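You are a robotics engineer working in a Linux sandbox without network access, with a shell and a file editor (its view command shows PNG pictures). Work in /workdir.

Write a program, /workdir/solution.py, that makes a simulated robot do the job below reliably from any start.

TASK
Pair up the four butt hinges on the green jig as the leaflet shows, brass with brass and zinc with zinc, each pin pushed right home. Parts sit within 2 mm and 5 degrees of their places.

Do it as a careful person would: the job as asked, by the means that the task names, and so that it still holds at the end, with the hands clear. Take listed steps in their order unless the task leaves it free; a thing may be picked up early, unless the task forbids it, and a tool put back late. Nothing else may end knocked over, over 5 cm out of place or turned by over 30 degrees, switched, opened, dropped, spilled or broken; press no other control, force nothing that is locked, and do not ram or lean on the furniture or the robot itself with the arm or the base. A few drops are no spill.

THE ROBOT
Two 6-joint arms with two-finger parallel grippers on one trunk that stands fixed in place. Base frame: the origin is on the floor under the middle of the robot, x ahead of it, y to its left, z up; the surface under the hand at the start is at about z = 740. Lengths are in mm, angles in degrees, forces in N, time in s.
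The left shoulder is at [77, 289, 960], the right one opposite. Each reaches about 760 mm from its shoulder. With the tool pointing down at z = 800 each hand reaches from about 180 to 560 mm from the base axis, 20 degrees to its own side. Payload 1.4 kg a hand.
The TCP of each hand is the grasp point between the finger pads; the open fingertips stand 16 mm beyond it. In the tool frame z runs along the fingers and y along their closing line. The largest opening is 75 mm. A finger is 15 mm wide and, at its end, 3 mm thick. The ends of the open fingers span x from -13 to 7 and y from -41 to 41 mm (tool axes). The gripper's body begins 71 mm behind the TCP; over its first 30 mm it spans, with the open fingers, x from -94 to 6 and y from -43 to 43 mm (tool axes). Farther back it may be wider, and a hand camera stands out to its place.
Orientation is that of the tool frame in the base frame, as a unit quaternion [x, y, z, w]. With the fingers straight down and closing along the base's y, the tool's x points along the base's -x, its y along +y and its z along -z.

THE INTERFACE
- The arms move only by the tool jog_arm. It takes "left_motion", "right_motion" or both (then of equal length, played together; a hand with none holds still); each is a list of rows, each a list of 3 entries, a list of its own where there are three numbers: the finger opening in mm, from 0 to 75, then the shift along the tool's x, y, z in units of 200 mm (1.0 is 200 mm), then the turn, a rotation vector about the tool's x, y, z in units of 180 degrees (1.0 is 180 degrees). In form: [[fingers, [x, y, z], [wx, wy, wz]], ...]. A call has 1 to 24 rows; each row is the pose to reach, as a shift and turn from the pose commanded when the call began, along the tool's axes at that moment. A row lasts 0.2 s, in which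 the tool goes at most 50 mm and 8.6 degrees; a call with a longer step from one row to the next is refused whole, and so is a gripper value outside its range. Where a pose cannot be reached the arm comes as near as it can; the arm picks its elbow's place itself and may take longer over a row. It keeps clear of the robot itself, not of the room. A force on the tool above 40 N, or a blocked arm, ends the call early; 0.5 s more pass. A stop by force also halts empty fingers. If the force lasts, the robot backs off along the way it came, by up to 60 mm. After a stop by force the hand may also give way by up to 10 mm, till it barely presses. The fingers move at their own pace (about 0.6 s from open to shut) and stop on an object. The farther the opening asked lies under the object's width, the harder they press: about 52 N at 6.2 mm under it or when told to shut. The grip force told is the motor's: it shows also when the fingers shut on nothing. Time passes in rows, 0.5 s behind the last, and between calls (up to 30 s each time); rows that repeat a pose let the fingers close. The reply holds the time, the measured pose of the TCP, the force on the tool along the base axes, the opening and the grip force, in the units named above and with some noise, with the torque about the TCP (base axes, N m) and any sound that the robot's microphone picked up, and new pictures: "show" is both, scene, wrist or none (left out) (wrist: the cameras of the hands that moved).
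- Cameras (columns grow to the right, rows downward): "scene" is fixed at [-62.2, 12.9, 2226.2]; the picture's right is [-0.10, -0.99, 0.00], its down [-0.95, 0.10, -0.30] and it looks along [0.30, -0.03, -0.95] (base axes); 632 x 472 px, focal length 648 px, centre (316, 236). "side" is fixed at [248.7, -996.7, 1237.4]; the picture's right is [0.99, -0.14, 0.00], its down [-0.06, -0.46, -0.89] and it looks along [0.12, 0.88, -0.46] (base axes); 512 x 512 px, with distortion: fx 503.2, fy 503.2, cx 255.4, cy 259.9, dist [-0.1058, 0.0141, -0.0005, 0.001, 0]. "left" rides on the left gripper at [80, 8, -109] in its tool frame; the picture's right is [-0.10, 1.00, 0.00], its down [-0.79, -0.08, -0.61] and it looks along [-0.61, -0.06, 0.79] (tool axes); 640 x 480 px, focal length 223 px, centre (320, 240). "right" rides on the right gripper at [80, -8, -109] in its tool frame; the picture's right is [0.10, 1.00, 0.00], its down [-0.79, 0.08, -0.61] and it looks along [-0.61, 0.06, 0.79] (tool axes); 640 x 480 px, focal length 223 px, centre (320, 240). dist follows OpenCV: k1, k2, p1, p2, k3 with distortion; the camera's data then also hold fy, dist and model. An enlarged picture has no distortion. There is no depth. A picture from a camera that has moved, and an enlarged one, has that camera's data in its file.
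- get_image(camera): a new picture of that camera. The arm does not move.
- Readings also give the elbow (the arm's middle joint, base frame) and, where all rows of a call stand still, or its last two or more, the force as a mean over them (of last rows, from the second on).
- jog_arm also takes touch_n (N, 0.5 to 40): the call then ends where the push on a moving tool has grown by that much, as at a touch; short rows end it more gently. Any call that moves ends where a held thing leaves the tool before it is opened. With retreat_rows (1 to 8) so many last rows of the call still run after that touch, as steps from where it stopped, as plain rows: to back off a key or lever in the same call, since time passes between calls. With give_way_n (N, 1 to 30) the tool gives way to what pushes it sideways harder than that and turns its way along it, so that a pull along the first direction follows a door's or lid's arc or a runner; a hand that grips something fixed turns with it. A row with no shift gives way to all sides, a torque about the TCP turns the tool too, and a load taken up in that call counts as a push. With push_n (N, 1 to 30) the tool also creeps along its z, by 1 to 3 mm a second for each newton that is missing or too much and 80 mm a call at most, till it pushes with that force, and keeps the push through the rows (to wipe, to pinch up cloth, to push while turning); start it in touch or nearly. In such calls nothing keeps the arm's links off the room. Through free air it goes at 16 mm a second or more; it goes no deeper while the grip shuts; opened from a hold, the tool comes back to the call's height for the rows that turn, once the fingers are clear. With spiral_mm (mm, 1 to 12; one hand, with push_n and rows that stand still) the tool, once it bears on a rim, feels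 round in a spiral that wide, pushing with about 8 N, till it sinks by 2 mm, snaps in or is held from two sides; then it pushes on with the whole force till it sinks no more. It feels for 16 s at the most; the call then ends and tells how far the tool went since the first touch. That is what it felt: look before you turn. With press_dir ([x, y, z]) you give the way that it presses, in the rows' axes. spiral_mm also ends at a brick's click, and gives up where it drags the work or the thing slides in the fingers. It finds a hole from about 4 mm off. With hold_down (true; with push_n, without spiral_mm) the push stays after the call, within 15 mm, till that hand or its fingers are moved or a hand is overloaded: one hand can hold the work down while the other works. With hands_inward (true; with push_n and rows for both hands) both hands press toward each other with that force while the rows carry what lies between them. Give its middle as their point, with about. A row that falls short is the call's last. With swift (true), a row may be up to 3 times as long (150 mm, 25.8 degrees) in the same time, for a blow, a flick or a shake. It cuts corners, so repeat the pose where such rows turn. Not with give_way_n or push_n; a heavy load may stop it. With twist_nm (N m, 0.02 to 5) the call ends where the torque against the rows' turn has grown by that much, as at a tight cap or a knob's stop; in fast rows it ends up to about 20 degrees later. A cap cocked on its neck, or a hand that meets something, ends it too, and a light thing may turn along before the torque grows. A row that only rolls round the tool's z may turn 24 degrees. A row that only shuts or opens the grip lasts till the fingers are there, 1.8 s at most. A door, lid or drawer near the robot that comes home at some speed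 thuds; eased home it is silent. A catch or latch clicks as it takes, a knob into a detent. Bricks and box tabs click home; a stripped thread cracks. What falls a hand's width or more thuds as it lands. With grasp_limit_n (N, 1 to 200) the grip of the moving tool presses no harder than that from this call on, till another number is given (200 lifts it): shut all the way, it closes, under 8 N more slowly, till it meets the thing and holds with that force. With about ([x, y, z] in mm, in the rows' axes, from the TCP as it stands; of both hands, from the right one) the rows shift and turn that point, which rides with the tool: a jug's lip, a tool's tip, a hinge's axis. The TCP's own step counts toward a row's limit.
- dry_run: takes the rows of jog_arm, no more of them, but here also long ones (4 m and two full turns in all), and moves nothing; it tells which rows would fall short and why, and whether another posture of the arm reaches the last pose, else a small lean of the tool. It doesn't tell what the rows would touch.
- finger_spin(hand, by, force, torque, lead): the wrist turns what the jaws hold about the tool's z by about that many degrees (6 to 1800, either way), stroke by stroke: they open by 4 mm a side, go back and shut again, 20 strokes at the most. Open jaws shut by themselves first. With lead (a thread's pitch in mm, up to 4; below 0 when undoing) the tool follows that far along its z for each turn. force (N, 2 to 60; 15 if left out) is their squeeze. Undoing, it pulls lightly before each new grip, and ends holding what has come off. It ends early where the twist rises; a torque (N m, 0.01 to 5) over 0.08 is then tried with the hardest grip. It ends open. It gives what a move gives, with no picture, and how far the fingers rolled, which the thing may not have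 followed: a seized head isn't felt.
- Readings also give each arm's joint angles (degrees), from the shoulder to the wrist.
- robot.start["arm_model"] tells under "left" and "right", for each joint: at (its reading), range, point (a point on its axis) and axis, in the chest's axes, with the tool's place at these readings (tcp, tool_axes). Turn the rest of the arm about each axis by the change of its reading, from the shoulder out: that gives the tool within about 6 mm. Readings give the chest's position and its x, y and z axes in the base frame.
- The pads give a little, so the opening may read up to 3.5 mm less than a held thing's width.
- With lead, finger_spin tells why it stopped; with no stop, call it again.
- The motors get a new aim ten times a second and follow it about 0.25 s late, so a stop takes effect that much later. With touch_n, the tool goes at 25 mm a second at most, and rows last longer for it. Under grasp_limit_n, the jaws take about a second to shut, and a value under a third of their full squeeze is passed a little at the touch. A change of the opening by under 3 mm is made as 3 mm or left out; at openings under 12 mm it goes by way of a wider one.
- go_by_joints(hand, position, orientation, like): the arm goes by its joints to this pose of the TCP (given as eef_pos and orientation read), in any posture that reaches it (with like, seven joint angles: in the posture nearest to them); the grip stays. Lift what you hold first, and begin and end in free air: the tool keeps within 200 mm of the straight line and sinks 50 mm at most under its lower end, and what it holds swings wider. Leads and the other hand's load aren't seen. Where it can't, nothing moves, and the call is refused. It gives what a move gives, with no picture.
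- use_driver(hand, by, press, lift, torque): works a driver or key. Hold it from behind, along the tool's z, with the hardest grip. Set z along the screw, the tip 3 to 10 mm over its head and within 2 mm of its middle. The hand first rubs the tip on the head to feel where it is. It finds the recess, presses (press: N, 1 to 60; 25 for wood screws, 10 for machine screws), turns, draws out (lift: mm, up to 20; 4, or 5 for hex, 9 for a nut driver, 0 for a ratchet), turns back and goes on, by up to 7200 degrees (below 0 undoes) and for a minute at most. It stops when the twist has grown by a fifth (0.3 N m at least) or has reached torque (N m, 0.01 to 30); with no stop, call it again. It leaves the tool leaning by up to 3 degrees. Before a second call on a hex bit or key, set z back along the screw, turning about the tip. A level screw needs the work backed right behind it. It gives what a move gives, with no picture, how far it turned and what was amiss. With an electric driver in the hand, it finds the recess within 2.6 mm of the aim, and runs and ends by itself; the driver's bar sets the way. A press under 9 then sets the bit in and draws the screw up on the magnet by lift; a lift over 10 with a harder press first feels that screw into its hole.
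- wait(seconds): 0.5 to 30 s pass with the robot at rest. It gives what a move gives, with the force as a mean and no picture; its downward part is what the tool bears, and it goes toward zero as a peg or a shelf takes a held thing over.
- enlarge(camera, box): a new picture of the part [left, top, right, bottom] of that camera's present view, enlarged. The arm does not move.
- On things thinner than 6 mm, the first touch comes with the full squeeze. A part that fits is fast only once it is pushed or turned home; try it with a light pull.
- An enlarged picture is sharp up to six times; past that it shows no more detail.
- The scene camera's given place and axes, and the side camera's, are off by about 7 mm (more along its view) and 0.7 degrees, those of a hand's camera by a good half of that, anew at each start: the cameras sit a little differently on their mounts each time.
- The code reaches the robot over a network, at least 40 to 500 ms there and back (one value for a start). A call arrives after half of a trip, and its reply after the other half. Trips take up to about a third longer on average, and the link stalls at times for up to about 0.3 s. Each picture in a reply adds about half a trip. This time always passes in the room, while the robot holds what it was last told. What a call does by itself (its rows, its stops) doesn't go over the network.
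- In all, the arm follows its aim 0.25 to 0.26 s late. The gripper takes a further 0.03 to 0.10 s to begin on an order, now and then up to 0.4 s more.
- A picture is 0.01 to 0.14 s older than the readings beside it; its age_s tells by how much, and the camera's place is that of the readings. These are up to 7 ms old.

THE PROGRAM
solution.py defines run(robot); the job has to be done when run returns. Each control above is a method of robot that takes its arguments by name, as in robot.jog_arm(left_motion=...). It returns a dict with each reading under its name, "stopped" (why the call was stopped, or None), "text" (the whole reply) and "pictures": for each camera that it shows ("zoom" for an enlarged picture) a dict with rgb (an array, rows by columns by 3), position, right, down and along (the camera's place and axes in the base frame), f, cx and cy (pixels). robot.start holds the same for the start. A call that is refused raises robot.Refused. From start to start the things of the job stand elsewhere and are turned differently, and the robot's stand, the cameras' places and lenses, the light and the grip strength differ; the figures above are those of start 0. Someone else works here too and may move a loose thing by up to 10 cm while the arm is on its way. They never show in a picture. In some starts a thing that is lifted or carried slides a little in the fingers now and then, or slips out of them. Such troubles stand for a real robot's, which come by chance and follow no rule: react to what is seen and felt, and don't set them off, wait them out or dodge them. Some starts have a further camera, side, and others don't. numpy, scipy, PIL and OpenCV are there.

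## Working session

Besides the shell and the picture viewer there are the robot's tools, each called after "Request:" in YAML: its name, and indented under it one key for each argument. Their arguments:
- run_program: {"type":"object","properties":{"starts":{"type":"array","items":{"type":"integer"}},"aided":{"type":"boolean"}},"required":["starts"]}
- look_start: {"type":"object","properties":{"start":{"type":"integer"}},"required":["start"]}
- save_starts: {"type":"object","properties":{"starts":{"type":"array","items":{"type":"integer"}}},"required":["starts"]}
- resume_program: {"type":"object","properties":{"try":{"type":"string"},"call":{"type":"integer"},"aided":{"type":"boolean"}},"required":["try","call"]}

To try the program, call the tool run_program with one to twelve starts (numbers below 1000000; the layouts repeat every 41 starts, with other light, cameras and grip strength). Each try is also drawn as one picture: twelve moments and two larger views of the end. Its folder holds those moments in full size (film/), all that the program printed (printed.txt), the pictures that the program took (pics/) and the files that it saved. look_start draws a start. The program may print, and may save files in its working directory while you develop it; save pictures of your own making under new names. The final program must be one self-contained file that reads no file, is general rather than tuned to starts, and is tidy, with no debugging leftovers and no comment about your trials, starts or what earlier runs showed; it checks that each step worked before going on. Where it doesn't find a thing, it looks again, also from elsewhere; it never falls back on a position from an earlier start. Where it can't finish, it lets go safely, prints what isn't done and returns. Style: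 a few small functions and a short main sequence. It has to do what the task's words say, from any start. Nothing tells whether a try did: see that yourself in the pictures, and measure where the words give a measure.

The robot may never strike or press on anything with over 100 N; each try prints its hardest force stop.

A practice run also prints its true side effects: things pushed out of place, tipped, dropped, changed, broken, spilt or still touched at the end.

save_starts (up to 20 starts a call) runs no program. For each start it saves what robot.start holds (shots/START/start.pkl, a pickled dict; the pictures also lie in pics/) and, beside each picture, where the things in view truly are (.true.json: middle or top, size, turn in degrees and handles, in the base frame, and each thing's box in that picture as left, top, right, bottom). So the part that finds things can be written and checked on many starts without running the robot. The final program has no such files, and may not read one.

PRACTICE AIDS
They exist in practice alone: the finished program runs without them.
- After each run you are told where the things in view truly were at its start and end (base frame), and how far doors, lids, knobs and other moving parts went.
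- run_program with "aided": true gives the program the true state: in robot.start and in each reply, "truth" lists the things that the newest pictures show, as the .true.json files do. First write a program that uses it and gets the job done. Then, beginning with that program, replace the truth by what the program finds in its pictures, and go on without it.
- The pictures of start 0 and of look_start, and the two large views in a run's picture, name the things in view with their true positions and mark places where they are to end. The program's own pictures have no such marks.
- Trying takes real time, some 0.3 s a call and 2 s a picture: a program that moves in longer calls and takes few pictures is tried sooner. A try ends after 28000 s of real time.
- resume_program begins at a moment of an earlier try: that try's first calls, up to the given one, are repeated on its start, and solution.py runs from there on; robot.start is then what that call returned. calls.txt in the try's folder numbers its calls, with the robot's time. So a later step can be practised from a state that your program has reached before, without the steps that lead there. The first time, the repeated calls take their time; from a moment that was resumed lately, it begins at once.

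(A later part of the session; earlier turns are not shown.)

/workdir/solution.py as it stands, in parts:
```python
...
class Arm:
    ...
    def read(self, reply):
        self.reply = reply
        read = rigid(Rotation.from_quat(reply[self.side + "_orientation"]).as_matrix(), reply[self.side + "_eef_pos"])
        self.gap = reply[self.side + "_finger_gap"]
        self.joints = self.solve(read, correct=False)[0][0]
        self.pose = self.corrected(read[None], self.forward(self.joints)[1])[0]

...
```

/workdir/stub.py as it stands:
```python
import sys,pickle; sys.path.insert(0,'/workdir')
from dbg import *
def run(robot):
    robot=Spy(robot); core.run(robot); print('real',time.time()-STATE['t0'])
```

Request:
run_program:
  starts: [42,49,52,54]

```text
start 42: the program ran to its end; ended at 930 s after 421 calls; force stops 0; side effects: none; picture: runs/026_start42/film.png
truly, at the start (base frame, mm): brass two-knuckle leaf middle [327.0, 124.0, 747.0], turned -100.0 degrees; brass one-knuckle leaf middle [334.0, 300.0, 747.0], turned 114.0 degrees; brass hinge pin middle [557.0, 386.0, 766.0], turned -63.0 degrees; brass two-knuckle leaf middle [408.0, 469.0, 747.0], turned -79.0 degrees; brass one-knuckle leaf middle [292.0, 469.0, 747.0], turned 82.0 degrees; brass hinge pin middle [580.0, 342.0, 766.0], turned -63.0 degrees; zinc two-knuckle leaf middle [435.0, -255.0, 747.0], turned 166.0 degrees; zinc one-knuckle leaf middle [308.0, -151.0, 747.0], turned -71.0 degrees; zinc hinge pin middle [550.0, -271.0, 766.0], turned -91.0 degrees; zinc two-knuckle leaf middle [575.0, -416.0, 747.0], turned -86.0 degrees; zinc one-knuckle leaf middle [327.0, -367.0, 747.0], turned 26.0 degrees; zinc hinge pin middle [549.0, -321.0, 766.0],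 turned -91.0 degrees; zinc pin rest middle [555.0, -296.0, 753.0], turned -91.0 degrees; brass pin rest middle [573.0, 367.0, 753.0], turned -63.0 degrees
truly, at the end (base frame, mm): brass two-knuckle leaf middle [485.0, 229.0, 777.0], turned -90.0 degrees; brass one-knuckle leaf middle [485.0, 190.0, 777.0], turned -90.0 degrees; brass hinge pin middle [477.0, 103.0, 777.0], turned -89.0 degrees; brass two-knuckle leaf middle [485.0, 123.0, 777.0], turned -90.0 degrees; brass one-knuckle leaf middle [485.0, 84.0, 777.0], turned -90.0 degrees; brass hinge pin middle [477.0, 209.0, 777.0], turned -89.0 degrees; zinc two-knuckle leaf middle [485.0, 17.0, 777.0], turned -89.0 degrees; zinc one-knuckle leaf middle [485.0, -22.0, 777.0], turned -90.0 degrees; zinc hinge pin middle [477.0, -3.0, 777.0], turned -90.0 degrees; zinc two-knuckle leaf middle [485.0, -89.0, 777.0], turned -89.0 degrees; zinc one-knuckle leaf middle [485.0, -128.0, 777.0], turned -90.0 degrees; zinc hinge pin middle [477.0, -109.0, 777.0], turned -90.0 degrees

start 49: the program ran to its end; ended at 687 s after 378 calls; force stops 0; side effects: none; picture: runs/026_start49/film.png
truly, at the start (base frame, mm): brass two-knuckle leaf middle [318.0, 194.0, 747.0], turned 97.0 degrees; brass one-knuckle leaf middle [285.0, 329.0, 747.0], turned -153.0 degrees; brass hinge pin middle [515.0, 454.0, 766.0], turned -100.0 degrees; brass two-knuckle leaf middle [405.0, 479.0, 747.0], turned -64.0 degrees; brass one-knuckle leaf middle [278.0, 509.0, 747.0], turned 135.0 degrees; brass hinge pin middle [506.0, 405.0, 766.0], turned -100.0 degrees; zinc two-knuckle leaf middle [361.0, -174.0, 747.0], turned -102.0 degrees; zinc one-knuckle leaf middle [303.0, -19.0, 747.0],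 turned 96.0 degrees; zinc hinge pin middle [578.0, -200.0, 766.0], turned -122.0 degrees; zinc two-knuckle leaf middle [362.0, -290.0, 747.0], turned -106.0 degrees; zinc one-knuckle leaf middle [268.0, -278.0, 747.0], turned -174.0 degrees; zinc hinge pin middle [551.0, -242.0, 766.0], turned -122.0 degrees; butt hinge leaflet middle [618.0, 121.0, 873.0], turned -89.0 degrees; brass pin rest middle [516.0, 429.0, 753.0], turned -100.0 degrees; zinc pin rest middle [569.0, -224.0, 753.0], turned -122.0 degrees
truly, at the end (base frame, mm): brass two-knuckle leaf middle [435.0, 279.0, 777.0], turned -89.0 degrees; brass one-knuckle leaf middle [435.0, 240.0, 777.0], turned -90.0 degrees; brass hinge pin middle [427.0, 153.0, 777.0], turned -90.0 degrees; brass two-knuckle leaf middle [435.0, 173.0, 777.0], turned -89.0 degrees; brass one-knuckle leaf middle [435.0, 134.0, 777.0], turned -90.0 degrees; brass hinge pin middle [427.0, 259.0, 777.0], turned -89.0 degrees; zinc two-knuckle leaf middle [435.0, 67.0, 777.0], turned -89.0 degrees; zinc one-knuckle leaf middle [435.0, 28.0, 777.0], turned -90.0 degrees; zinc hinge pin middle [427.0, 47.0, 777.0], turned -90.0 degrees; zinc two-knuckle leaf middle [435.0, -39.0, 777.0], turned -90.0 degrees; zinc one-knuckle leaf middle [435.0, -78.0, 777.0], turned -90.0 degrees; zinc hinge pin middle [427.0, -59.0, 777.0], turned -90.0 degrees; brass pin rest middle [516.0, 427.0, 753.0], turned -98.0 degrees

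start 52: the program ran to its end; ended at 671 s after 377 calls; force stops 0; side effects: none; picture: runs/026_start52/film.png
truly, at the start (base frame, mm): brass two-knuckle leaf middle [450.0, 384.0, 747.0], turned -90.0 degrees; brass one-knuckle leaf middle [366.0, 253.0, 747.0], turned -40.0 degrees; brass hinge pin middle [555.0, 461.0, 766.0], turned -73.0 degrees; brass two-knuckle leaf middle [418.0, 483.0, 747.0], turned -23.0 degrees; brass one-knuckle leaf middle [303.0, 490.0, 747.0], turned 178.0 degrees; brass hinge pin middle [570.0, 413.0, 766.0], turned -73.0 degrees; zinc two-knuckle leaf middle [461.0, -199.0, 747.0], turned -96.0 degrees; zinc one-knuckle leaf middle [365.0, -184.0, 747.0], turned -4.0 degrees; zinc hinge pin middle [602.0, -98.0, 766.0], turned -115.0 degrees; zinc two-knuckle leaf middle [466.0, -339.0, 747.0], turned -100.0 degrees; zinc one-knuckle leaf middle [351.0, -326.0, 747.0], turned -2.0 degrees; zinc hinge pin middle [581.0, -143.0, 766.0], turned -115.0 degrees; brass pin rest middle [568.0, 439.0, 753.0], turned -73.0 degrees; butt hinge leaflet middle [763.0, 201.0, 873.0], turned -83.0 degrees
truly, at the end (base frame, mm): brass two-knuckle leaf middle [485.0, 279.0, 777.0], turned -90.0 degrees; brass one-knuckle leaf middle [485.0, 240.0, 777.0], turned -90.0 degrees; brass hinge pin middle [477.0, 153.0, 777.0], turned -90.0 degrees; brass two-knuckle leaf middle [485.0, 172.0, 777.0], turned -89.0 degrees; brass one-knuckle leaf middle [485.0, 134.0, 777.0], turned -90.0 degrees; brass hinge pin middle [477.0, 259.0, 777.0], turned -90.0 degrees; zinc two-knuckle leaf middle [485.0, 66.0, 777.0], turned -89.0 degrees; zinc one-knuckle leaf middle [485.0, 28.0, 777.0], turned -90.0 degrees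; zinc hinge pin middle [477.0, 47.0, 777.0], turned -90.0 degrees; zinc two-knuckle leaf middle [485.0, -40.0, 777.0], turned -89.0 degrees; zinc one-knuckle leaf middle [485.0, -78.0, 777.0], turned -90.0 degrees; zinc hinge pin middle [477.0, -59.0, 777.0], turned -89.0 degrees

start 54: the program ran to its end; ended at 910 s after 393 calls; force stops 0; side effects: none; picture: runs/026_start54/film.png
truly, at the start (base frame, mm): brass two-knuckle leaf middle [395.0, 163.0, 747.0], turned -166.0 degrees; brass one-knuckle leaf middle [328.0, 56.0, 747.0], turned 151.0 degrees; brass hinge pin middle [562.0, 248.0, 766.0], turned -102.0 degrees; brass two-knuckle leaf middle [435.0, 296.0, 747.0], turned 108.0 degrees; brass one-knuckle leaf middle [313.0, 352.0, 747.0], turned -134.0 degrees; brass hinge pin middle [552.0, 199.0, 766.0], turned -102.0 degrees; zinc two-knuckle leaf middle [479.0, -379.0, 747.0], turned -107.0 degrees; zinc one-knuckle leaf middle [342.0, -192.0, 747.0], turned 113.0 degrees; zinc hinge pin middle [650.0, -268.0, 766.0], turned -82.0 degrees; zinc two-knuckle leaf middle [605.0, -502.0, 747.0], turned 121.0 degrees; zinc one-knuckle leaf middle [386.0, -537.0, 747.0], turned -27.0 degrees; zinc hinge pin middle [657.0, -317.0, 766.0], turned -82.0 degrees; brass pin rest middle [562.0, 222.0, 753.0], turned -102.0 degrees; zinc pin rest middle [659.0, -291.0, 753.0], turned -82.0 degrees
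truly, at the end (base frame, mm): brass two-knuckle leaf middle [485.0, 78.0, 777.0], turned -89.0 degrees; brass one-knuckle leaf middle [485.0, 40.0, 777.0], turned -90.0 degrees; brass hinge pin middle [477.0, -47.0, 777.0], turned -89.0 degrees; brass two-knuckle leaf middle [485.0, -28.0, 777.0], turned -89.0 degrees; brass one-knuckle leaf middle [485.0, -66.0, 777.0], turned -90.0 degrees; brass hinge pin middle [477.0, 59.0, 777.0], turned -89.0 degrees; zinc two-knuckle leaf middle [485.0, -134.0, 777.0], turned -89.0 degrees; zinc one-knuckle leaf middle [485.0, -172.0, 777.0], turned -90.0 degrees; zinc hinge pin middle [477.0, -153.0, 777.0], turned -89.0 degrees; zinc two-knuckle leaf middle [485.0, -240.0, 777.0], turned -89.0 degrees; zinc one-knuckle leaf middle [485.0, -278.0, 777.0], turned -90.0 degrees; zinc hinge pin middle [477.0, -259.0, 777.0], turned -90.0 degrees
```

```bash
cd /workdir; for d in runs/026*; do echo $d; cat $d/printed.txt; done; cp solution.py keep/solution_026.py
```

```text
runs/026_start42
runs/026_start49
runs/026_start52
runs/026_start54
```

View /workdir/runs/026_start49/film.png

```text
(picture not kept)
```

```bash
cd /workdir && cp stub.py solution.py && cat > check.py <<'E'
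# usage: check.py RUN  -> printed lines and try counts
import sys,glob
for d in sorted(glob.glob('runs/%s*'%sys.argv[1])):
    t=open(d+'/printed.txt').read().strip().splitlines()
    print(d, len(open(d+'/calls.txt').readlines()), ' | '.join(t)[:600])
E
ls runs/026_start49 | head -20
```

```text
calls.txt
film
film.png
pics
printed.txt
solution.py
```

Request:
run_program:
  starts: [43,44,45,46,47,48,50,51,53,55,57,59]

```text
start 43: the program crashed; ended at 649 s after 340 calls; force stops 0; side effects: none; picture: runs/027_start43/film.png
truly, at the start (base frame, mm): brass two-knuckle leaf middle [479.0, 265.0, 747.0], turned -144.0 degrees; brass one-knuckle leaf middle [404.0, 161.0, 747.0], turned 6.0 degrees; brass hinge pin middle [712.0, 328.0, 766.0], turned -69.0 degrees; brass two-knuckle leaf middle [501.0, 373.0, 747.0], turned 43.0 degrees; brass one-knuckle leaf middle [373.0, 280.0, 747.0], turned -7.0 degrees; brass hinge pin middle [730.0, 281.0, 766.0], turned -69.0 degrees; zinc two-knuckle leaf middle [432.0, -307.0, 747.0], turned 110.0 degrees; zinc one-knuckle leaf middle [376.0, -97.0, 747.0], turned 114.0 degrees; zinc hinge pin middle [624.0, -313.0, 766.0], turned -104.0 degrees; zinc two-knuckle leaf middle [513.0, -476.0, 747.0], turned 7.0 degrees; zinc one-knuckle leaf middle [391.0, -410.0, 747.0], turned -175.0 degrees; zinc hinge pin middle [612.0, -361.0, 766.0], turned -104.0 degrees; zinc pin rest middle [624.0, -339.0, 753.0], turned -104.0 degrees
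truly, at the end (base frame, mm): brass two-knuckle leaf middle [535.0, 178.0, 777.0], turned -90.0 degrees; brass one-knuckle leaf middle [535.0, 139.0, 777.0], turned -90.0 degrees; brass hinge pin middle [712.0, 328.0, 766.0], turned -69.0 degrees; brass two-knuckle leaf middle [535.0, 72.0, 777.0], turned -90.0 degrees; brass one-knuckle leaf middle [535.0, 33.0, 777.0], turned -90.0 degrees; brass hinge pin middle [730.0, 281.0, 766.0], turned -69.0 degrees; zinc two-knuckle leaf middle [535.0, -33.0, 777.0], turned -90.0 degrees; zinc one-knuckle leaf middle [535.0, -72.0, 777.0], turned -90.0 degrees; zinc hinge pin middle [624.0, -313.0, 766.0], turned -104.0 degrees; zinc two-knuckle leaf middle [535.0, -139.0, 777.0], turned -90.0 degrees; zinc one-knuckle leaf middle [535.0, -179.0, 777.0], turned -90.0 degrees; zinc hinge pin middle [612.0, -361.0, 766.0], turned -104.0 degrees
Traceback (most recent call last):
  File "solution.py", line 4, in run
    robot=Spy(robot); core.run(robot); print('real',time.time()-STATE['t0'])
                      ~~~~~~~~^^^^^^^
  File "/workdir/core.py", line 1104, in run
    fit_part(arms[number // 2], bench, kind, number)
    ~~~~~~~~^^^^^^^^^^^^^^^^^^^^^^^^^^^^^^^^^^^^^^^^
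  File "/workdir/core.py", line 1063, in fit_part
    held = fetch(arm, bench, part, arm.jig @ station(number) @ HOME[kind])
  File "/workdir/core.py", line 1024, in fetch
    pose = locate(arm, part.kind, part.pose, 22)
  File "/workdir/core.py", line 794, in locate
    fits.append(view.recognise(kind, start, span, YAWS))
                ~~~~~~~~~~~~~~^^^^^^^^^^^^^^^^^^^^^^^^^
  File "/workdir/core.py", line 395, in recognise
    pose, score = self.find(SHAPES[kind], guess, span, yaws, stray)
                  ~~~~~~~~~^^^^^^^^^^^^^^^^^^^^^^^^^^^^^^^^^^^^^^^^
  File "/workdir/core.py", line 387, in find
    pose, _ = self.best(shape, [pose] + self.search(shape, guess, span, yaws, 3, screen), stray, screen)
                                        ~~~~~~~~~~~^^^^^^^^^^^^^^^^^^^^^^^^^^^^^^^^^^^^^
  File "/workdir/core.py", line 368, in search
    field = self.directions(guess, (shifts + size) * cell, cell)
  File "/workdir/core.py", line 350, in directions
    flat = cv2.pyrDown(cv2.warpPerspective(np.dstack([self.image, self.heeded]), warp, (size, size),
                       ~~~~~~~~~~~~~~~~~~~^^^^^^^^^^^^^^^^^^^^^^^^^^^^^^^^^^^^^^^^^^^^^^^^^^^^^^^^^^
cv2.error: OpenCV(4.12.0) /io/opencv/modules/core/src/alloc.cpp:73: error: (-4:Insufficient memory) Failed to allocate 4826914576 bytes in function 'OutOfMemoryError'

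start 44: the program ran to its end; ended at 755 s after 393 calls; force stops 0; side effects: none; picture: runs/027_start44/film.png
truly, at the start (base frame, mm): brass two-knuckle leaf middle [384.0, 165.0, 747.0], turned 134.0 degrees; brass one-knuckle leaf middle [269.0, 65.0, 747.0], turned 105.0 degrees; brass hinge pin middle [548.0, 252.0, 766.0], turned -59.0 degrees; brass two-knuckle leaf middle [411.0, 273.0, 747.0], turned -22.0 degrees; brass one-knuckle leaf middle [264.0, 271.0, 747.0], turned 39.0 degrees; brass hinge pin middle [574.0, 209.0, 766.0], turned -59.0 degrees; zinc two-knuckle leaf middle [386.0, -365.0, 747.0], turned 174.0 degrees; zinc one-knuckle leaf middle [306.0, -228.0, 747.0], turned -4.0 degrees; zinc hinge pin middle [541.0, -369.0, 766.0], turned -89.0 degrees; zinc two-knuckle leaf middle [457.0, -509.0, 747.0], turned -120.0 degrees; zinc one-knuckle leaf middle [278.0, -385.0, 747.0], turned -54.0 degrees; zinc hinge pin middle [542.0, -419.0, 766.0], turned -89.0 degrees; zinc pin rest middle [547.0, -394.0, 753.0], turned -89.0 degrees; butt hinge leaflet middle [641.0, -104.0, 873.0], turned -80.0 degrees; brass pin rest middle [566.0, 233.0, 753.0], turned -59.0 degrees
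truly, at the end (base frame, mm): brass two-knuckle leaf middle [435.0, 78.0, 777.0], turned -89.0 degrees; brass one-knuckle leaf middle [435.0, 40.0, 777.0], turned -91.0 degrees; brass hinge pin middle [427.0, -47.0, 777.0], turned -90.0 degrees; brass two-knuckle leaf middle [435.0, -28.0, 777.0], turned -90.0 degrees; brass one-knuckle leaf middle [435.0, -66.0, 777.0], turned -90.0 degrees; brass hinge pin middle [426.0, 59.0, 777.0], turned -90.0 degrees; zinc two-knuckle leaf middle [435.0, -134.0, 777.0], turned -89.0 degrees; zinc one-knuckle leaf middle [435.0, -172.0, 777.0], turned -90.0 degrees; zinc hinge pin middle [427.0, -153.0, 777.0], turned -90.0 degrees; zinc two-knuckle leaf middle [435.0, -240.0, 777.0], turned -89.0 degrees; zinc one-knuckle leaf middle [435.0, -279.0, 777.0], turned -90.0 degrees; zinc hinge pin middle [427.0, -259.0, 777.0], turned -89.0 degrees

start 45: the program ran to its end; ended at 951 s after 445 calls; force stops 0; side effects: none; picture: runs/027_start45/film.png
truly, at the start (base frame, mm): brass two-knuckle leaf middle [395.0, 223.0, 747.0], turned -92.0 degrees; brass one-knuckle leaf middle [352.0, 16.0, 747.0], turned -95.0 degrees; brass hinge pin middle [603.0, 294.0, 766.0], turned -100.0 degrees; brass two-knuckle leaf middle [469.0, 319.0, 747.0], turned 166.0 degrees; brass one-knuckle leaf middle [307.0, 323.0, 747.0], turned -84.0 degrees; brass hinge pin middle [594.0, 245.0, 766.0], turned -100.0 degrees; zinc two-knuckle leaf middle [355.0, -212.0, 747.0], turned -82.0 degrees; zinc one-knuckle leaf middle [401.0, -396.0, 747.0], turned -141.0 degrees; zinc hinge pin middle [590.0, -363.0, 766.0], turned -98.0 degrees; zinc two-knuckle leaf middle [506.0, -532.0, 747.0], turned 178.0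 degrees; zinc one-knuckle leaf middle [356.0, -536.0, 747.0], turned -135.0 degrees; zinc hinge pin middle [583.0, -412.0, 766.0], turned -98.0 degrees; zinc pin rest middle [592.0, -388.0, 753.0], turned -98.0 degrees; brass pin rest middle [604.0, 268.0, 753.0], turned -100.0 degrees
truly, at the end (base frame, mm): brass two-knuckle leaf middle [485.0, 128.0, 777.0], turned -89.0 degrees; brass one-knuckle leaf middle [485.0, 90.0, 777.0], turned -90.0 degrees; brass hinge pin middle [477.0, 3.0, 777.0], turned -90.0 degrees; brass two-knuckle leaf middle [485.0, 22.0, 777.0], turned -89.0 degrees; brass one-knuckle leaf middle [485.0, -16.0, 777.0], turned -90.0 degrees; brass hinge pin middle [477.0, 109.0, 777.0], turned -89.0 degrees; zinc two-knuckle leaf middle [485.0, -84.0, 777.0], turned -89.0 degrees; zinc one-knuckle leaf middle [485.0, -122.0, 777.0], turned -90.0 degrees; zinc hinge pin middle [477.0, -103.0, 777.0], turned -90.0 degrees; zinc two-knuckle leaf middle [485.0, -190.0, 777.0], turned -90.0 degrees; zinc one-knuckle leaf middle [485.0, -228.0, 777.0], turned -90.0 degrees; zinc hinge pin middle [477.0, -209.0, 777.0], turned -90.0 degrees

start 46: the program ran to its end; ended at 895 s after 434 calls; force stops 0; side effects: none; picture: runs/027_start46/film.png
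truly, at the start (base frame, mm): brass two-knuckle leaf middle [525.0, 339.0, 747.0], turned 175.0 degrees; brass one-knuckle leaf middle [359.0, 164.0, 747.0], turned 102.0 degrees; brass hinge pin middle [657.0, 409.0, 766.0], turned -120.0 degrees; brass two-knuckle leaf middle [425.0, 366.0, 747.0], turned -92.0 degrees; brass one-knuckle leaf middle [419.0, 461.0, 747.0], turned 30.0 degrees; brass hinge pin middle [632.0, 365.0, 766.0], turned -120.0 degrees; zinc two-knuckle leaf middle [413.0, -215.0, 747.0], turned -103.0 degrees; zinc one-knuckle leaf middle [365.0, -62.0, 747.0], turned 72.0 degrees; zinc hinge pin middle [563.0, -267.0, 766.0], turned -108.0 degrees; zinc two-knuckle leaf middle [440.0, -327.0, 747.0], turned 86.0 degrees; zinc one-knuckle leaf middle [307.0, -328.0, 747.0], turned -84.0 degrees; zinc hinge pin middle [548.0, -315.0, 766.0], turned -108.0 degrees; zinc pin rest middle [560.0, -293.0, 753.0], turned -108.0 degrees
truly, at the end (base frame, mm): brass two-knuckle leaf middle [485.0, 229.0, 777.0], turned -89.0 degrees; brass one-knuckle leaf middle [485.0, 190.0, 777.0], turned -90.0 degrees; brass hinge pin middle [477.0, 103.0, 777.0], turned -90.0 degrees; brass two-knuckle leaf middle [485.0, 123.0, 777.0], turned -89.0 degrees; brass one-knuckle leaf middle [485.0, 84.0, 777.0], turned -90.0 degrees; brass hinge pin middle [477.0, 209.0, 777.0], turned -89.0 degrees; zinc two-knuckle leaf middle [485.0, 17.0, 777.0], turned -89.0 degrees; zinc one-knuckle leaf middle [485.0, -22.0, 777.0], turned -90.0 degrees; zinc hinge pin middle [477.0, -3.0, 777.0], turned -90.0 degrees; zinc two-knuckle leaf middle [485.0, -89.0, 777.0], turned -90.0 degrees; zinc one-knuckle leaf middle [485.0, -128.0, 777.0], turned -90.0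 degrees; zinc hinge pin middle [477.0, -109.0, 777.0], turned -90.0 degrees

start 47: the program ran to its end; ended at 778 s after 396 calls; force stops 0; side effects: none; picture: runs/027_start47/film.png
truly, at the start (base frame, mm): brass two-knuckle leaf middle [385.0, 171.0, 747.0], turned -71.0 degrees; brass one-knuckle leaf middle [276.0, 45.0, 747.0], turned 112.0 degrees; brass hinge pin middle [525.0, 290.0, 766.0], turned -98.0 degrees; brass two-knuckle leaf middle [365.0, 328.0, 747.0], turned -174.0 degrees; brass one-knuckle leaf middle [285.0, 168.0, 747.0], turned -92.0 degrees; brass hinge pin middle [518.0, 240.0, 766.0], turned -98.0 degrees; zinc two-knuckle leaf middle [379.0, -421.0, 747.0], turned 71.0 degrees; zinc one-knuckle leaf middle [326.0, -168.0, 747.0], turned 6.0 degrees; zinc hinge pin middle [561.0, -347.0, 766.0], turned -92.0 degrees; zinc two-knuckle leaf middle [388.0, -552.0, 747.0], turned -3.0 degrees; zinc one-knuckle leaf middle [281.0, -540.0, 747.0], turned -48.0 degrees; zinc hinge pin middle [559.0, -397.0, 766.0], turned -92.0 degrees; zinc pin rest middle [566.0, -372.0, 753.0], turned -92.0 degrees; brass pin rest middle [527.0, 264.0, 753.0], turned -98.0 degrees; butt hinge leaflet middle [676.0, -73.0, 873.0], turned -76.0 degrees
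truly, at the end (base frame, mm): brass two-knuckle leaf middle [435.0, 78.0, 777.0], turned -89.0 degrees; brass one-knuckle leaf middle [435.0, 40.0, 777.0], turned -90.0 degrees; brass hinge pin middle [427.0, -47.0, 777.0], turned -89.0 degrees; brass two-knuckle leaf middle [435.0, -28.0, 777.0], turned -89.0 degrees; brass one-knuckle leaf middle [435.0, -66.0, 777.0], turned -90.0 degrees; brass hinge pin middle [427.0, 59.0, 777.0], turned -89.0 degrees; zinc two-knuckle leaf middle [435.0, -134.0, 777.0], turned -89.0 degrees; zinc one-knuckle leaf middle [435.0, -172.0, 777.0], turned -90.0 degrees; zinc hinge pin middle [427.0, -153.0, 777.0], turned -89.0 degrees; zinc two-knuckle leaf middle [435.0, -240.0, 777.0], turned -89.0 degrees; zinc one-knuckle leaf middle [435.0, -278.0, 777.0], turned -90.0 degrees; zinc hinge pin middle [427.0, -259.0, 777.0], turned -90.0 degrees

start 48: the program ran to its end; ended at 901 s after 401 calls; force stops 0; side effects: none; picture: runs/027_start48/film.png
truly, at the start (base frame, mm): brass two-knuckle leaf middle [443.0, 296.0, 747.0], turned 23.0 degrees; brass one-knuckle leaf middle [339.0, 251.0, 747.0], turned -133.0 degrees; brass hinge pin middle [567.0, 384.0, 766.0], turned -61.0 degrees; brass two-knuckle leaf middle [444.0, 509.0, 747.0], turned 161.0 degrees; brass one-knuckle leaf middle [340.0, 396.0, 747.0], turned -96.0 degrees; brass hinge pin middle [591.0, 341.0, 766.0], turned -61.0 degrees; zinc two-knuckle leaf middle [412.0, -78.0, 747.0], turned -86.0 degrees; zinc one-knuckle leaf middle [410.0, -202.0, 747.0], turned 94.0 degrees; zinc hinge pin middle [619.0, -293.0, 766.0], turned -85.0 degrees; zinc two-knuckle leaf middle [489.0, -313.0, 747.0], turned -161.0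 degrees; zinc one-knuckle leaf middle [372.0, -291.0, 747.0], turned -78.0 degrees; zinc hinge pin middle [624.0, -343.0, 766.0], turned -85.0 degrees; brass pin rest middle [584.0, 365.0, 753.0], turned -61.0 degrees; zinc pin rest middle [627.0, -317.0, 753.0], turned -85.0 degrees
truly, at the end (base frame, mm): brass two-knuckle leaf middle [535.0, 228.0, 777.0], turned -90.0 degrees; brass one-knuckle leaf middle [535.0, 190.0, 777.0], turned -90.0 degrees; brass hinge pin middle [527.0, 103.0, 777.0], turned -89.0 degrees; brass two-knuckle leaf middle [535.0, 122.0, 777.0], turned -89.0 degrees; brass one-knuckle leaf middle [535.0, 84.0, 777.0], turned -90.0 degrees; brass hinge pin middle [527.0, 209.0, 777.0], turned -90.0 degrees; zinc two-knuckle leaf middle [535.0, 16.0, 777.0], turned -89.0 degrees; zinc one-knuckle leaf middle [535.0, -22.0, 777.0], turned -90.0 degrees; zinc hinge pin middle [527.0, -3.0, 777.0], turned -90.0 degrees; zinc two-knuckle leaf middle [535.0, -90.0, 777.0], turned -90.0 degrees; zinc one-knuckle leaf middle [535.0, -128.0, 777.0], turned -90.0 degrees; zinc hinge pin middle [527.0, -109.0, 777.0], turned -90.0 degrees

start 50: the program ran to its end; ended at 1141 s after 613 calls; force stops 0; side effects: none; picture: runs/027_start50/film.png
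truly, at the start (base frame, mm): brass two-knuckle leaf middle [502.0, 270.0, 747.0], turned -96.0 degrees; brass one-knuckle leaf middle [406.0, 55.0, 747.0], turned 159.0 degrees; brass hinge pin middle [629.0, 338.0, 766.0], turned -74.0 degrees; brass two-knuckle leaf middle [522.0, 366.0, 747.0], turned 89.0 degrees; brass one-knuckle leaf middle [366.0, 380.0, 747.0], turned -123.0 degrees; brass hinge pin middle [642.0, 289.0, 766.0], turned -74.0 degrees; zinc two-knuckle leaf middle [513.0, -340.0, 747.0], turned -109.0 degrees; zinc one-knuckle leaf middle [378.0, -275.0, 747.0], turned -130.0 degrees; zinc hinge pin middle [656.0, -352.0, 766.0], turned -110.0 degrees; zinc two-knuckle leaf middle [491.0, -439.0, 747.0], turned 23.0 degrees; zinc one-knuckle leaf middle [389.0, -476.0, 747.0], turned -100.0 degrees; zinc hinge pin middle [639.0, -399.0, 766.0], turned -110.0 degrees; zinc pin rest middle [653.0, -377.0, 753.0], turned -110.0 degrees; brass pin rest middle [641.0, 315.0, 753.0], turned -74.0 degrees
truly, at the end (base frame, mm): brass two-knuckle leaf middle [535.0, 128.0, 777.0], turned -89.0 degrees; brass one-knuckle leaf middle [535.0, 90.0, 777.0], turned -90.0 degrees; brass hinge pin middle [527.0, 3.0, 777.0], turned -90.0 degrees; brass two-knuckle leaf middle [535.0, 23.0, 777.0], turned -90.0 degrees; brass one-knuckle leaf middle [535.0, -16.0, 777.0], turned -90.0 degrees; brass hinge pin middle [527.0, 109.0, 777.0], turned -89.0 degrees; zinc two-knuckle leaf middle [535.0, -83.0, 777.0], turned -90.0 degrees; zinc one-knuckle leaf middle [535.0, -122.0, 777.0], turned -91.0 degrees; zinc hinge pin middle [522.0, -103.0, 777.0], turned -90.0 degrees; zinc two-knuckle leaf middle [535.0, -190.0, 777.0], turned -90.0 degrees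; zinc one-knuckle leaf middle [535.0, -228.0, 777.0], turned -90.0 degrees; zinc hinge pin middle [522.0, -209.0, 777.0], turned -90.0 degrees

start 51: the program ran to its end; ended at 1027 s after 481 calls; force stops 1, the hardest at 40 N; side effects: none; picture: runs/027_start51/film.png
truly, at the start (base frame, mm): brass two-knuckle leaf middle [388.0, 372.0, 747.0], turned 173.0 degrees; brass one-knuckle leaf middle [321.0, 211.0, 747.0], turned -111.0 degrees; brass hinge pin middle [505.0, 378.0, 766.0], turned -83.0 degrees; brass two-knuckle leaf middle [387.0, 473.0, 747.0], turned 99.0 degrees; brass one-knuckle leaf middle [295.0, 364.0, 747.0], turned 177.0 degrees; brass hinge pin middle [511.0, 328.0, 766.0], turned -83.0 degrees; zinc two-knuckle leaf middle [309.0, -129.0, 747.0], turned 108.0 degrees; zinc one-knuckle leaf middle [360.0, -224.0, 747.0], turned -115.0 degrees; zinc hinge pin middle [524.0, -220.0, 766.0], turned -79.0 degrees; zinc two-knuckle leaf middle [374.0, -321.0, 747.0], turned -81.0 degrees; zinc one-knuckle leaf middle [325.0, -415.0, 747.0], turned 115.0 degrees; zinc hinge pin middle [533.0, -269.0, 766.0], turned -79.0 degrees; brass pin rest middle [513.0, 354.0, 753.0], turned -83.0 degrees; zinc pin rest middle [534.0, -243.0, 753.0], turned -79.0 degrees; butt hinge leaflet middle [723.0, 181.0, 873.0], turned -75.0 degrees
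truly, at the end (base frame, mm): brass two-knuckle leaf middle [435.0, 229.0, 777.0], turned -89.0 degrees; brass one-knuckle leaf middle [435.0, 190.0, 777.0], turned -90.0 degrees; brass hinge pin middle [427.0, 103.0, 777.0], turned -90.0 degrees; brass two-knuckle leaf middle [435.0, 123.0, 777.0], turned -89.0 degrees; brass one-knuckle leaf middle [435.0, 84.0, 777.0], turned -90.0 degrees; brass hinge pin middle [427.0, 209.0, 777.0], turned -90.0 degrees; zinc two-knuckle leaf middle [435.0, 17.0, 777.0], turned -90.0 degrees; zinc one-knuckle leaf middle [435.0, -22.0, 777.0], turned -90.0 degrees; zinc hinge pin middle [427.0, -3.0, 777.0], turned 90.0 degrees; zinc two-knuckle leaf middle [435.0, -89.0, 777.0], turned -89.0 degrees; zinc one-knuckle leaf middle [435.0, -128.0, 777.0], turned -90.0 degrees; zinc hinge pin middle [427.0, -109.0, 777.0], turned -90.0 degrees

start 53: the program ran to its end; ended at 754 s after 390 calls; force stops 0; side effects: none; picture: runs/027_start53/film.png
truly, at the start (base frame, mm): brass two-knuckle leaf middle [399.0, 228.0, 747.0], turned -7.0 degrees; brass one-knuckle leaf middle [286.0, 207.0, 747.0], turned 167.0 degrees; brass hinge pin middle [504.0, 278.0, 766.0], turned -101.0 degrees; brass two-knuckle leaf middle [434.0, 371.0, 747.0], turned -115.0 degrees; brass one-knuckle leaf middle [310.0, 319.0, 747.0], turned -25.0 degrees; brass hinge pin middle [495.0, 229.0, 766.0], turned -101.0 degrees; zinc two-knuckle leaf middle [422.0, -356.0, 747.0], turned -101.0 degrees; zinc one-knuckle leaf middle [287.0, -283.0, 747.0], turned -104.0 degrees; zinc hinge pin middle [613.0, -264.0, 766.0], turned -91.0 degrees; zinc two-knuckle leaf middle [526.0, -445.0, 747.0], turned -178.0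 degrees; zinc one-knuckle leaf middle [437.0, -526.0, 747.0], turned 48.0 degrees; zinc hinge pin middle [612.0, -314.0, 766.0], turned -91.0 degrees; brass pin rest middle [505.0, 253.0, 753.0], turned -101.0 degrees
truly, at the end (base frame, mm): brass two-knuckle leaf middle [435.0, 128.0, 777.0], turned -89.0 degrees; brass one-knuckle leaf middle [435.0, 90.0, 777.0], turned -90.0 degrees; brass hinge pin middle [427.0, 3.0, 777.0], turned -90.0 degrees; brass two-knuckle leaf middle [435.0, 22.0, 777.0], turned -89.0 degrees; brass one-knuckle leaf middle [435.0, -16.0, 777.0], turned -90.0 degrees; brass hinge pin middle [427.0, 109.0, 777.0], turned -90.0 degrees; zinc two-knuckle leaf middle [435.0, -83.0, 777.0], turned -90.0 degrees; zinc one-knuckle leaf middle [435.0, -122.0, 777.0], turned -90.0 degrees; zinc hinge pin middle [427.0, -103.0, 777.0], turned -90.0 degrees; zinc two-knuckle leaf middle [435.0, -190.0, 777.0], turned -89.0 degrees; zinc one-knuckle leaf middle [435.0, -228.0, 777.0], turned -90.0 degrees; zinc hinge pin middle [427.0, -209.0, 777.0], turned -89.0 degrees

start 55: the program ran to its end; ended at 866 s after 443 calls; force stops 1, the hardest at 40 N; side effects: none; picture: runs/027_start55/film.png
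truly, at the start (base frame, mm): brass two-knuckle leaf middle [426.0, 173.0, 747.0], turned -88.0 degrees; brass one-knuckle leaf middle [283.0, -6.0, 747.0], turned -167.0 degrees; brass hinge pin middle [573.0, 252.0, 766.0], turned -84.0 degrees; brass two-knuckle leaf middle [450.0, 320.0, 747.0], turned -24.0 degrees; brass one-knuckle leaf middle [287.0, 231.0, 747.0], turned 140.0 degrees; brass hinge pin middle [579.0, 202.0, 766.0], turned -84.0 degrees; zinc two-knuckle leaf middle [405.0, -399.0, 747.0], turned -87.0 degrees; zinc one-knuckle leaf middle [314.0, -225.0, 747.0], turned 78.0 degrees; zinc hinge pin middle [523.0, -415.0, 766.0], turned -71.0 degrees; zinc two-knuckle leaf middle [437.0, -600.0, 747.0], turned -116.0 degrees; zinc one-knuckle leaf middle [281.0, -433.0, 747.0], turned -128.0 degrees; zinc hinge pin middle [540.0, -462.0, 766.0], turned -71.0 degrees; zinc pin rest middle [537.0, -437.0, 753.0], turned -71.0 degrees; brass pin rest middle [581.0, 227.0, 753.0], turned -84.0 degrees; butt hinge leaflet middle [685.0, -121.0, 873.0], turned -74.0 degrees
truly, at the end (base frame, mm): brass two-knuckle leaf middle [435.0, 78.0, 777.0], turned -89.0 degrees; brass one-knuckle leaf middle [435.0, 40.0, 777.0], turned -90.0 degrees; brass hinge pin middle [427.0, -47.0, 777.0], turned -89.0 degrees; brass two-knuckle leaf middle [435.0, -28.0, 777.0], turned -90.0 degrees; brass one-knuckle leaf middle [435.0, -66.0, 777.0], turned -90.0 degrees; brass hinge pin middle [427.0, 59.0, 777.0], turned -90.0 degrees; zinc two-knuckle leaf middle [435.0, -134.0, 777.0], turned -89.0 degrees; zinc one-knuckle leaf middle [435.0, -172.0, 777.0], turned -90.0 degrees; zinc hinge pin middle [427.0, -153.0, 777.0], turned -89.0 degrees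; zinc two-knuckle leaf middle [435.0, -240.0, 777.0], turned -89.0 degrees; zinc one-knuckle leaf middle [435.0, -278.0, 777.0], turned -90.0 degrees; zinc hinge pin middle [427.0, -259.0, 777.0], turned -90.0 degrees; zinc pin rest middle [536.0, -436.0, 753.0], turned -71.0 degrees

start 57: the program ran to its end; ended at 916 s after 438 calls; force stops 0; side effects: none; picture: runs/027_start57/film.png
truly, at the start (base frame, mm): brass two-knuckle leaf middle [520.0, 274.0, 747.0], turned -148.0 degrees; brass one-knuckle leaf middle [314.0, 54.0, 747.0], turned -53.0 degrees; brass hinge pin middle [596.0, 168.0, 766.0], turned -64.0 degrees; brass two-knuckle leaf middle [332.0, 420.0, 747.0], turned -121.0 degrees; brass one-knuckle leaf middle [342.0, 242.0, 747.0], turned -95.0 degrees; brass hinge pin middle [618.0, 123.0, 766.0], turned -64.0 degrees; zinc two-knuckle leaf middle [477.0, -332.0, 747.0], turned 59.0 degrees; zinc one-knuckle leaf middle [328.0, -254.0, 747.0], turned -105.0 degrees; zinc hinge pin middle [618.0, -356.0, 766.0], turned -85.0 degrees; zinc two-knuckle leaf middle [485.0, -473.0, 747.0], turned -112.0 degrees; zinc one-knuckle leaf middle [316.0, -365.0, 747.0], turned -125.0 degrees; zinc hinge pin middle [622.0, -405.0, 766.0], turned -85.0 degrees
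truly, at the end (base frame, mm): brass two-knuckle leaf middle [485.0, 128.0, 777.0], turned -89.0 degrees; brass one-knuckle leaf middle [485.0, 90.0, 777.0], turned -90.0 degrees; brass hinge pin middle [477.0, 3.0, 777.0], turned -90.0 degrees; brass two-knuckle leaf middle [485.0, 22.0, 777.0], turned -89.0 degrees; brass one-knuckle leaf middle [485.0, -16.0, 777.0], turned -90.0 degrees; brass hinge pin middle [477.0, 109.0, 777.0], turned -90.0 degrees; zinc two-knuckle leaf middle [485.0, -84.0, 777.0], turned -89.0 degrees; zinc one-knuckle leaf middle [485.0, -122.0, 777.0], turned -90.0 degrees; zinc hinge pin middle [477.0, -103.0, 777.0], turned -90.0 degrees; zinc two-knuckle leaf middle [485.0, -190.0, 777.0], turned -90.0 degrees; zinc one-knuckle leaf middle [485.0, -228.0, 777.0], turned -90.0 degrees; zinc hinge pin middle [477.0, -209.0, 777.0], turned -90.0 degrees

start 59: the program ran to its end; ended at 956 s after 462 calls; force stops 0; side effects: none; picture: runs/027_start59/film.png
truly, at the start (base frame, mm): brass two-knuckle leaf middle [390.0, 228.0, 747.0], turned -78.0 degrees; brass one-knuckle leaf middle [424.0, 415.0, 747.0], turned -74.0 degrees; brass hinge pin middle [652.0, 354.0, 766.0], turned -84.0 degrees; brass two-knuckle leaf middle [531.0, 392.0, 747.0], turned -113.0 degrees; brass one-knuckle leaf middle [467.0, 554.0, 747.0], turned 112.0 degrees; brass hinge pin middle [657.0, 304.0, 766.0], turned -84.0 degrees; zinc two-knuckle leaf middle [508.0, -216.0, 747.0], turned 161.0 degrees; zinc one-knuckle leaf middle [389.0, -113.0, 747.0], turned -103.0 degrees; zinc hinge pin middle [674.0, -167.0, 766.0], turned -109.0 degrees; zinc two-knuckle leaf middle [492.0, -349.0, 747.0], turned 116.0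 degrees; zinc one-knuckle leaf middle [380.0, -299.0, 747.0], turned -60.0 degrees; zinc hinge pin middle [657.0, -214.0, 766.0], turned -109.0 degrees
truly, at the end (base frame, mm): brass two-knuckle leaf middle [535.0, 279.0, 777.0], turned -90.0 degrees; brass one-knuckle leaf middle [535.0, 240.0, 777.0], turned -90.0 degrees; brass hinge pin middle [527.0, 153.0, 777.0], turned -89.0 degrees; brass two-knuckle leaf middle [535.0, 173.0, 777.0], turned -89.0 degrees; brass one-knuckle leaf middle [535.0, 134.0, 777.0], turned -90.0 degrees; brass hinge pin middle [527.0, 259.0, 777.0], turned -90.0 degrees; zinc two-knuckle leaf middle [535.0, 67.0, 777.0], turned -90.0 degrees; zinc one-knuckle leaf middle [535.0, 28.0, 777.0], turned -90.0 degrees; zinc hinge pin middle [527.0, 47.0, 777.0], turned -90.0 degrees; zinc two-knuckle leaf middle [535.0, -39.0, 777.0], turned -90.0 degrees; zinc one-knuckle leaf middle [535.0, -78.0, 777.0], turned -90.0 degrees; zinc hinge pin middle [527.0, -59.0, 777.0], turned -90.0 degrees
```

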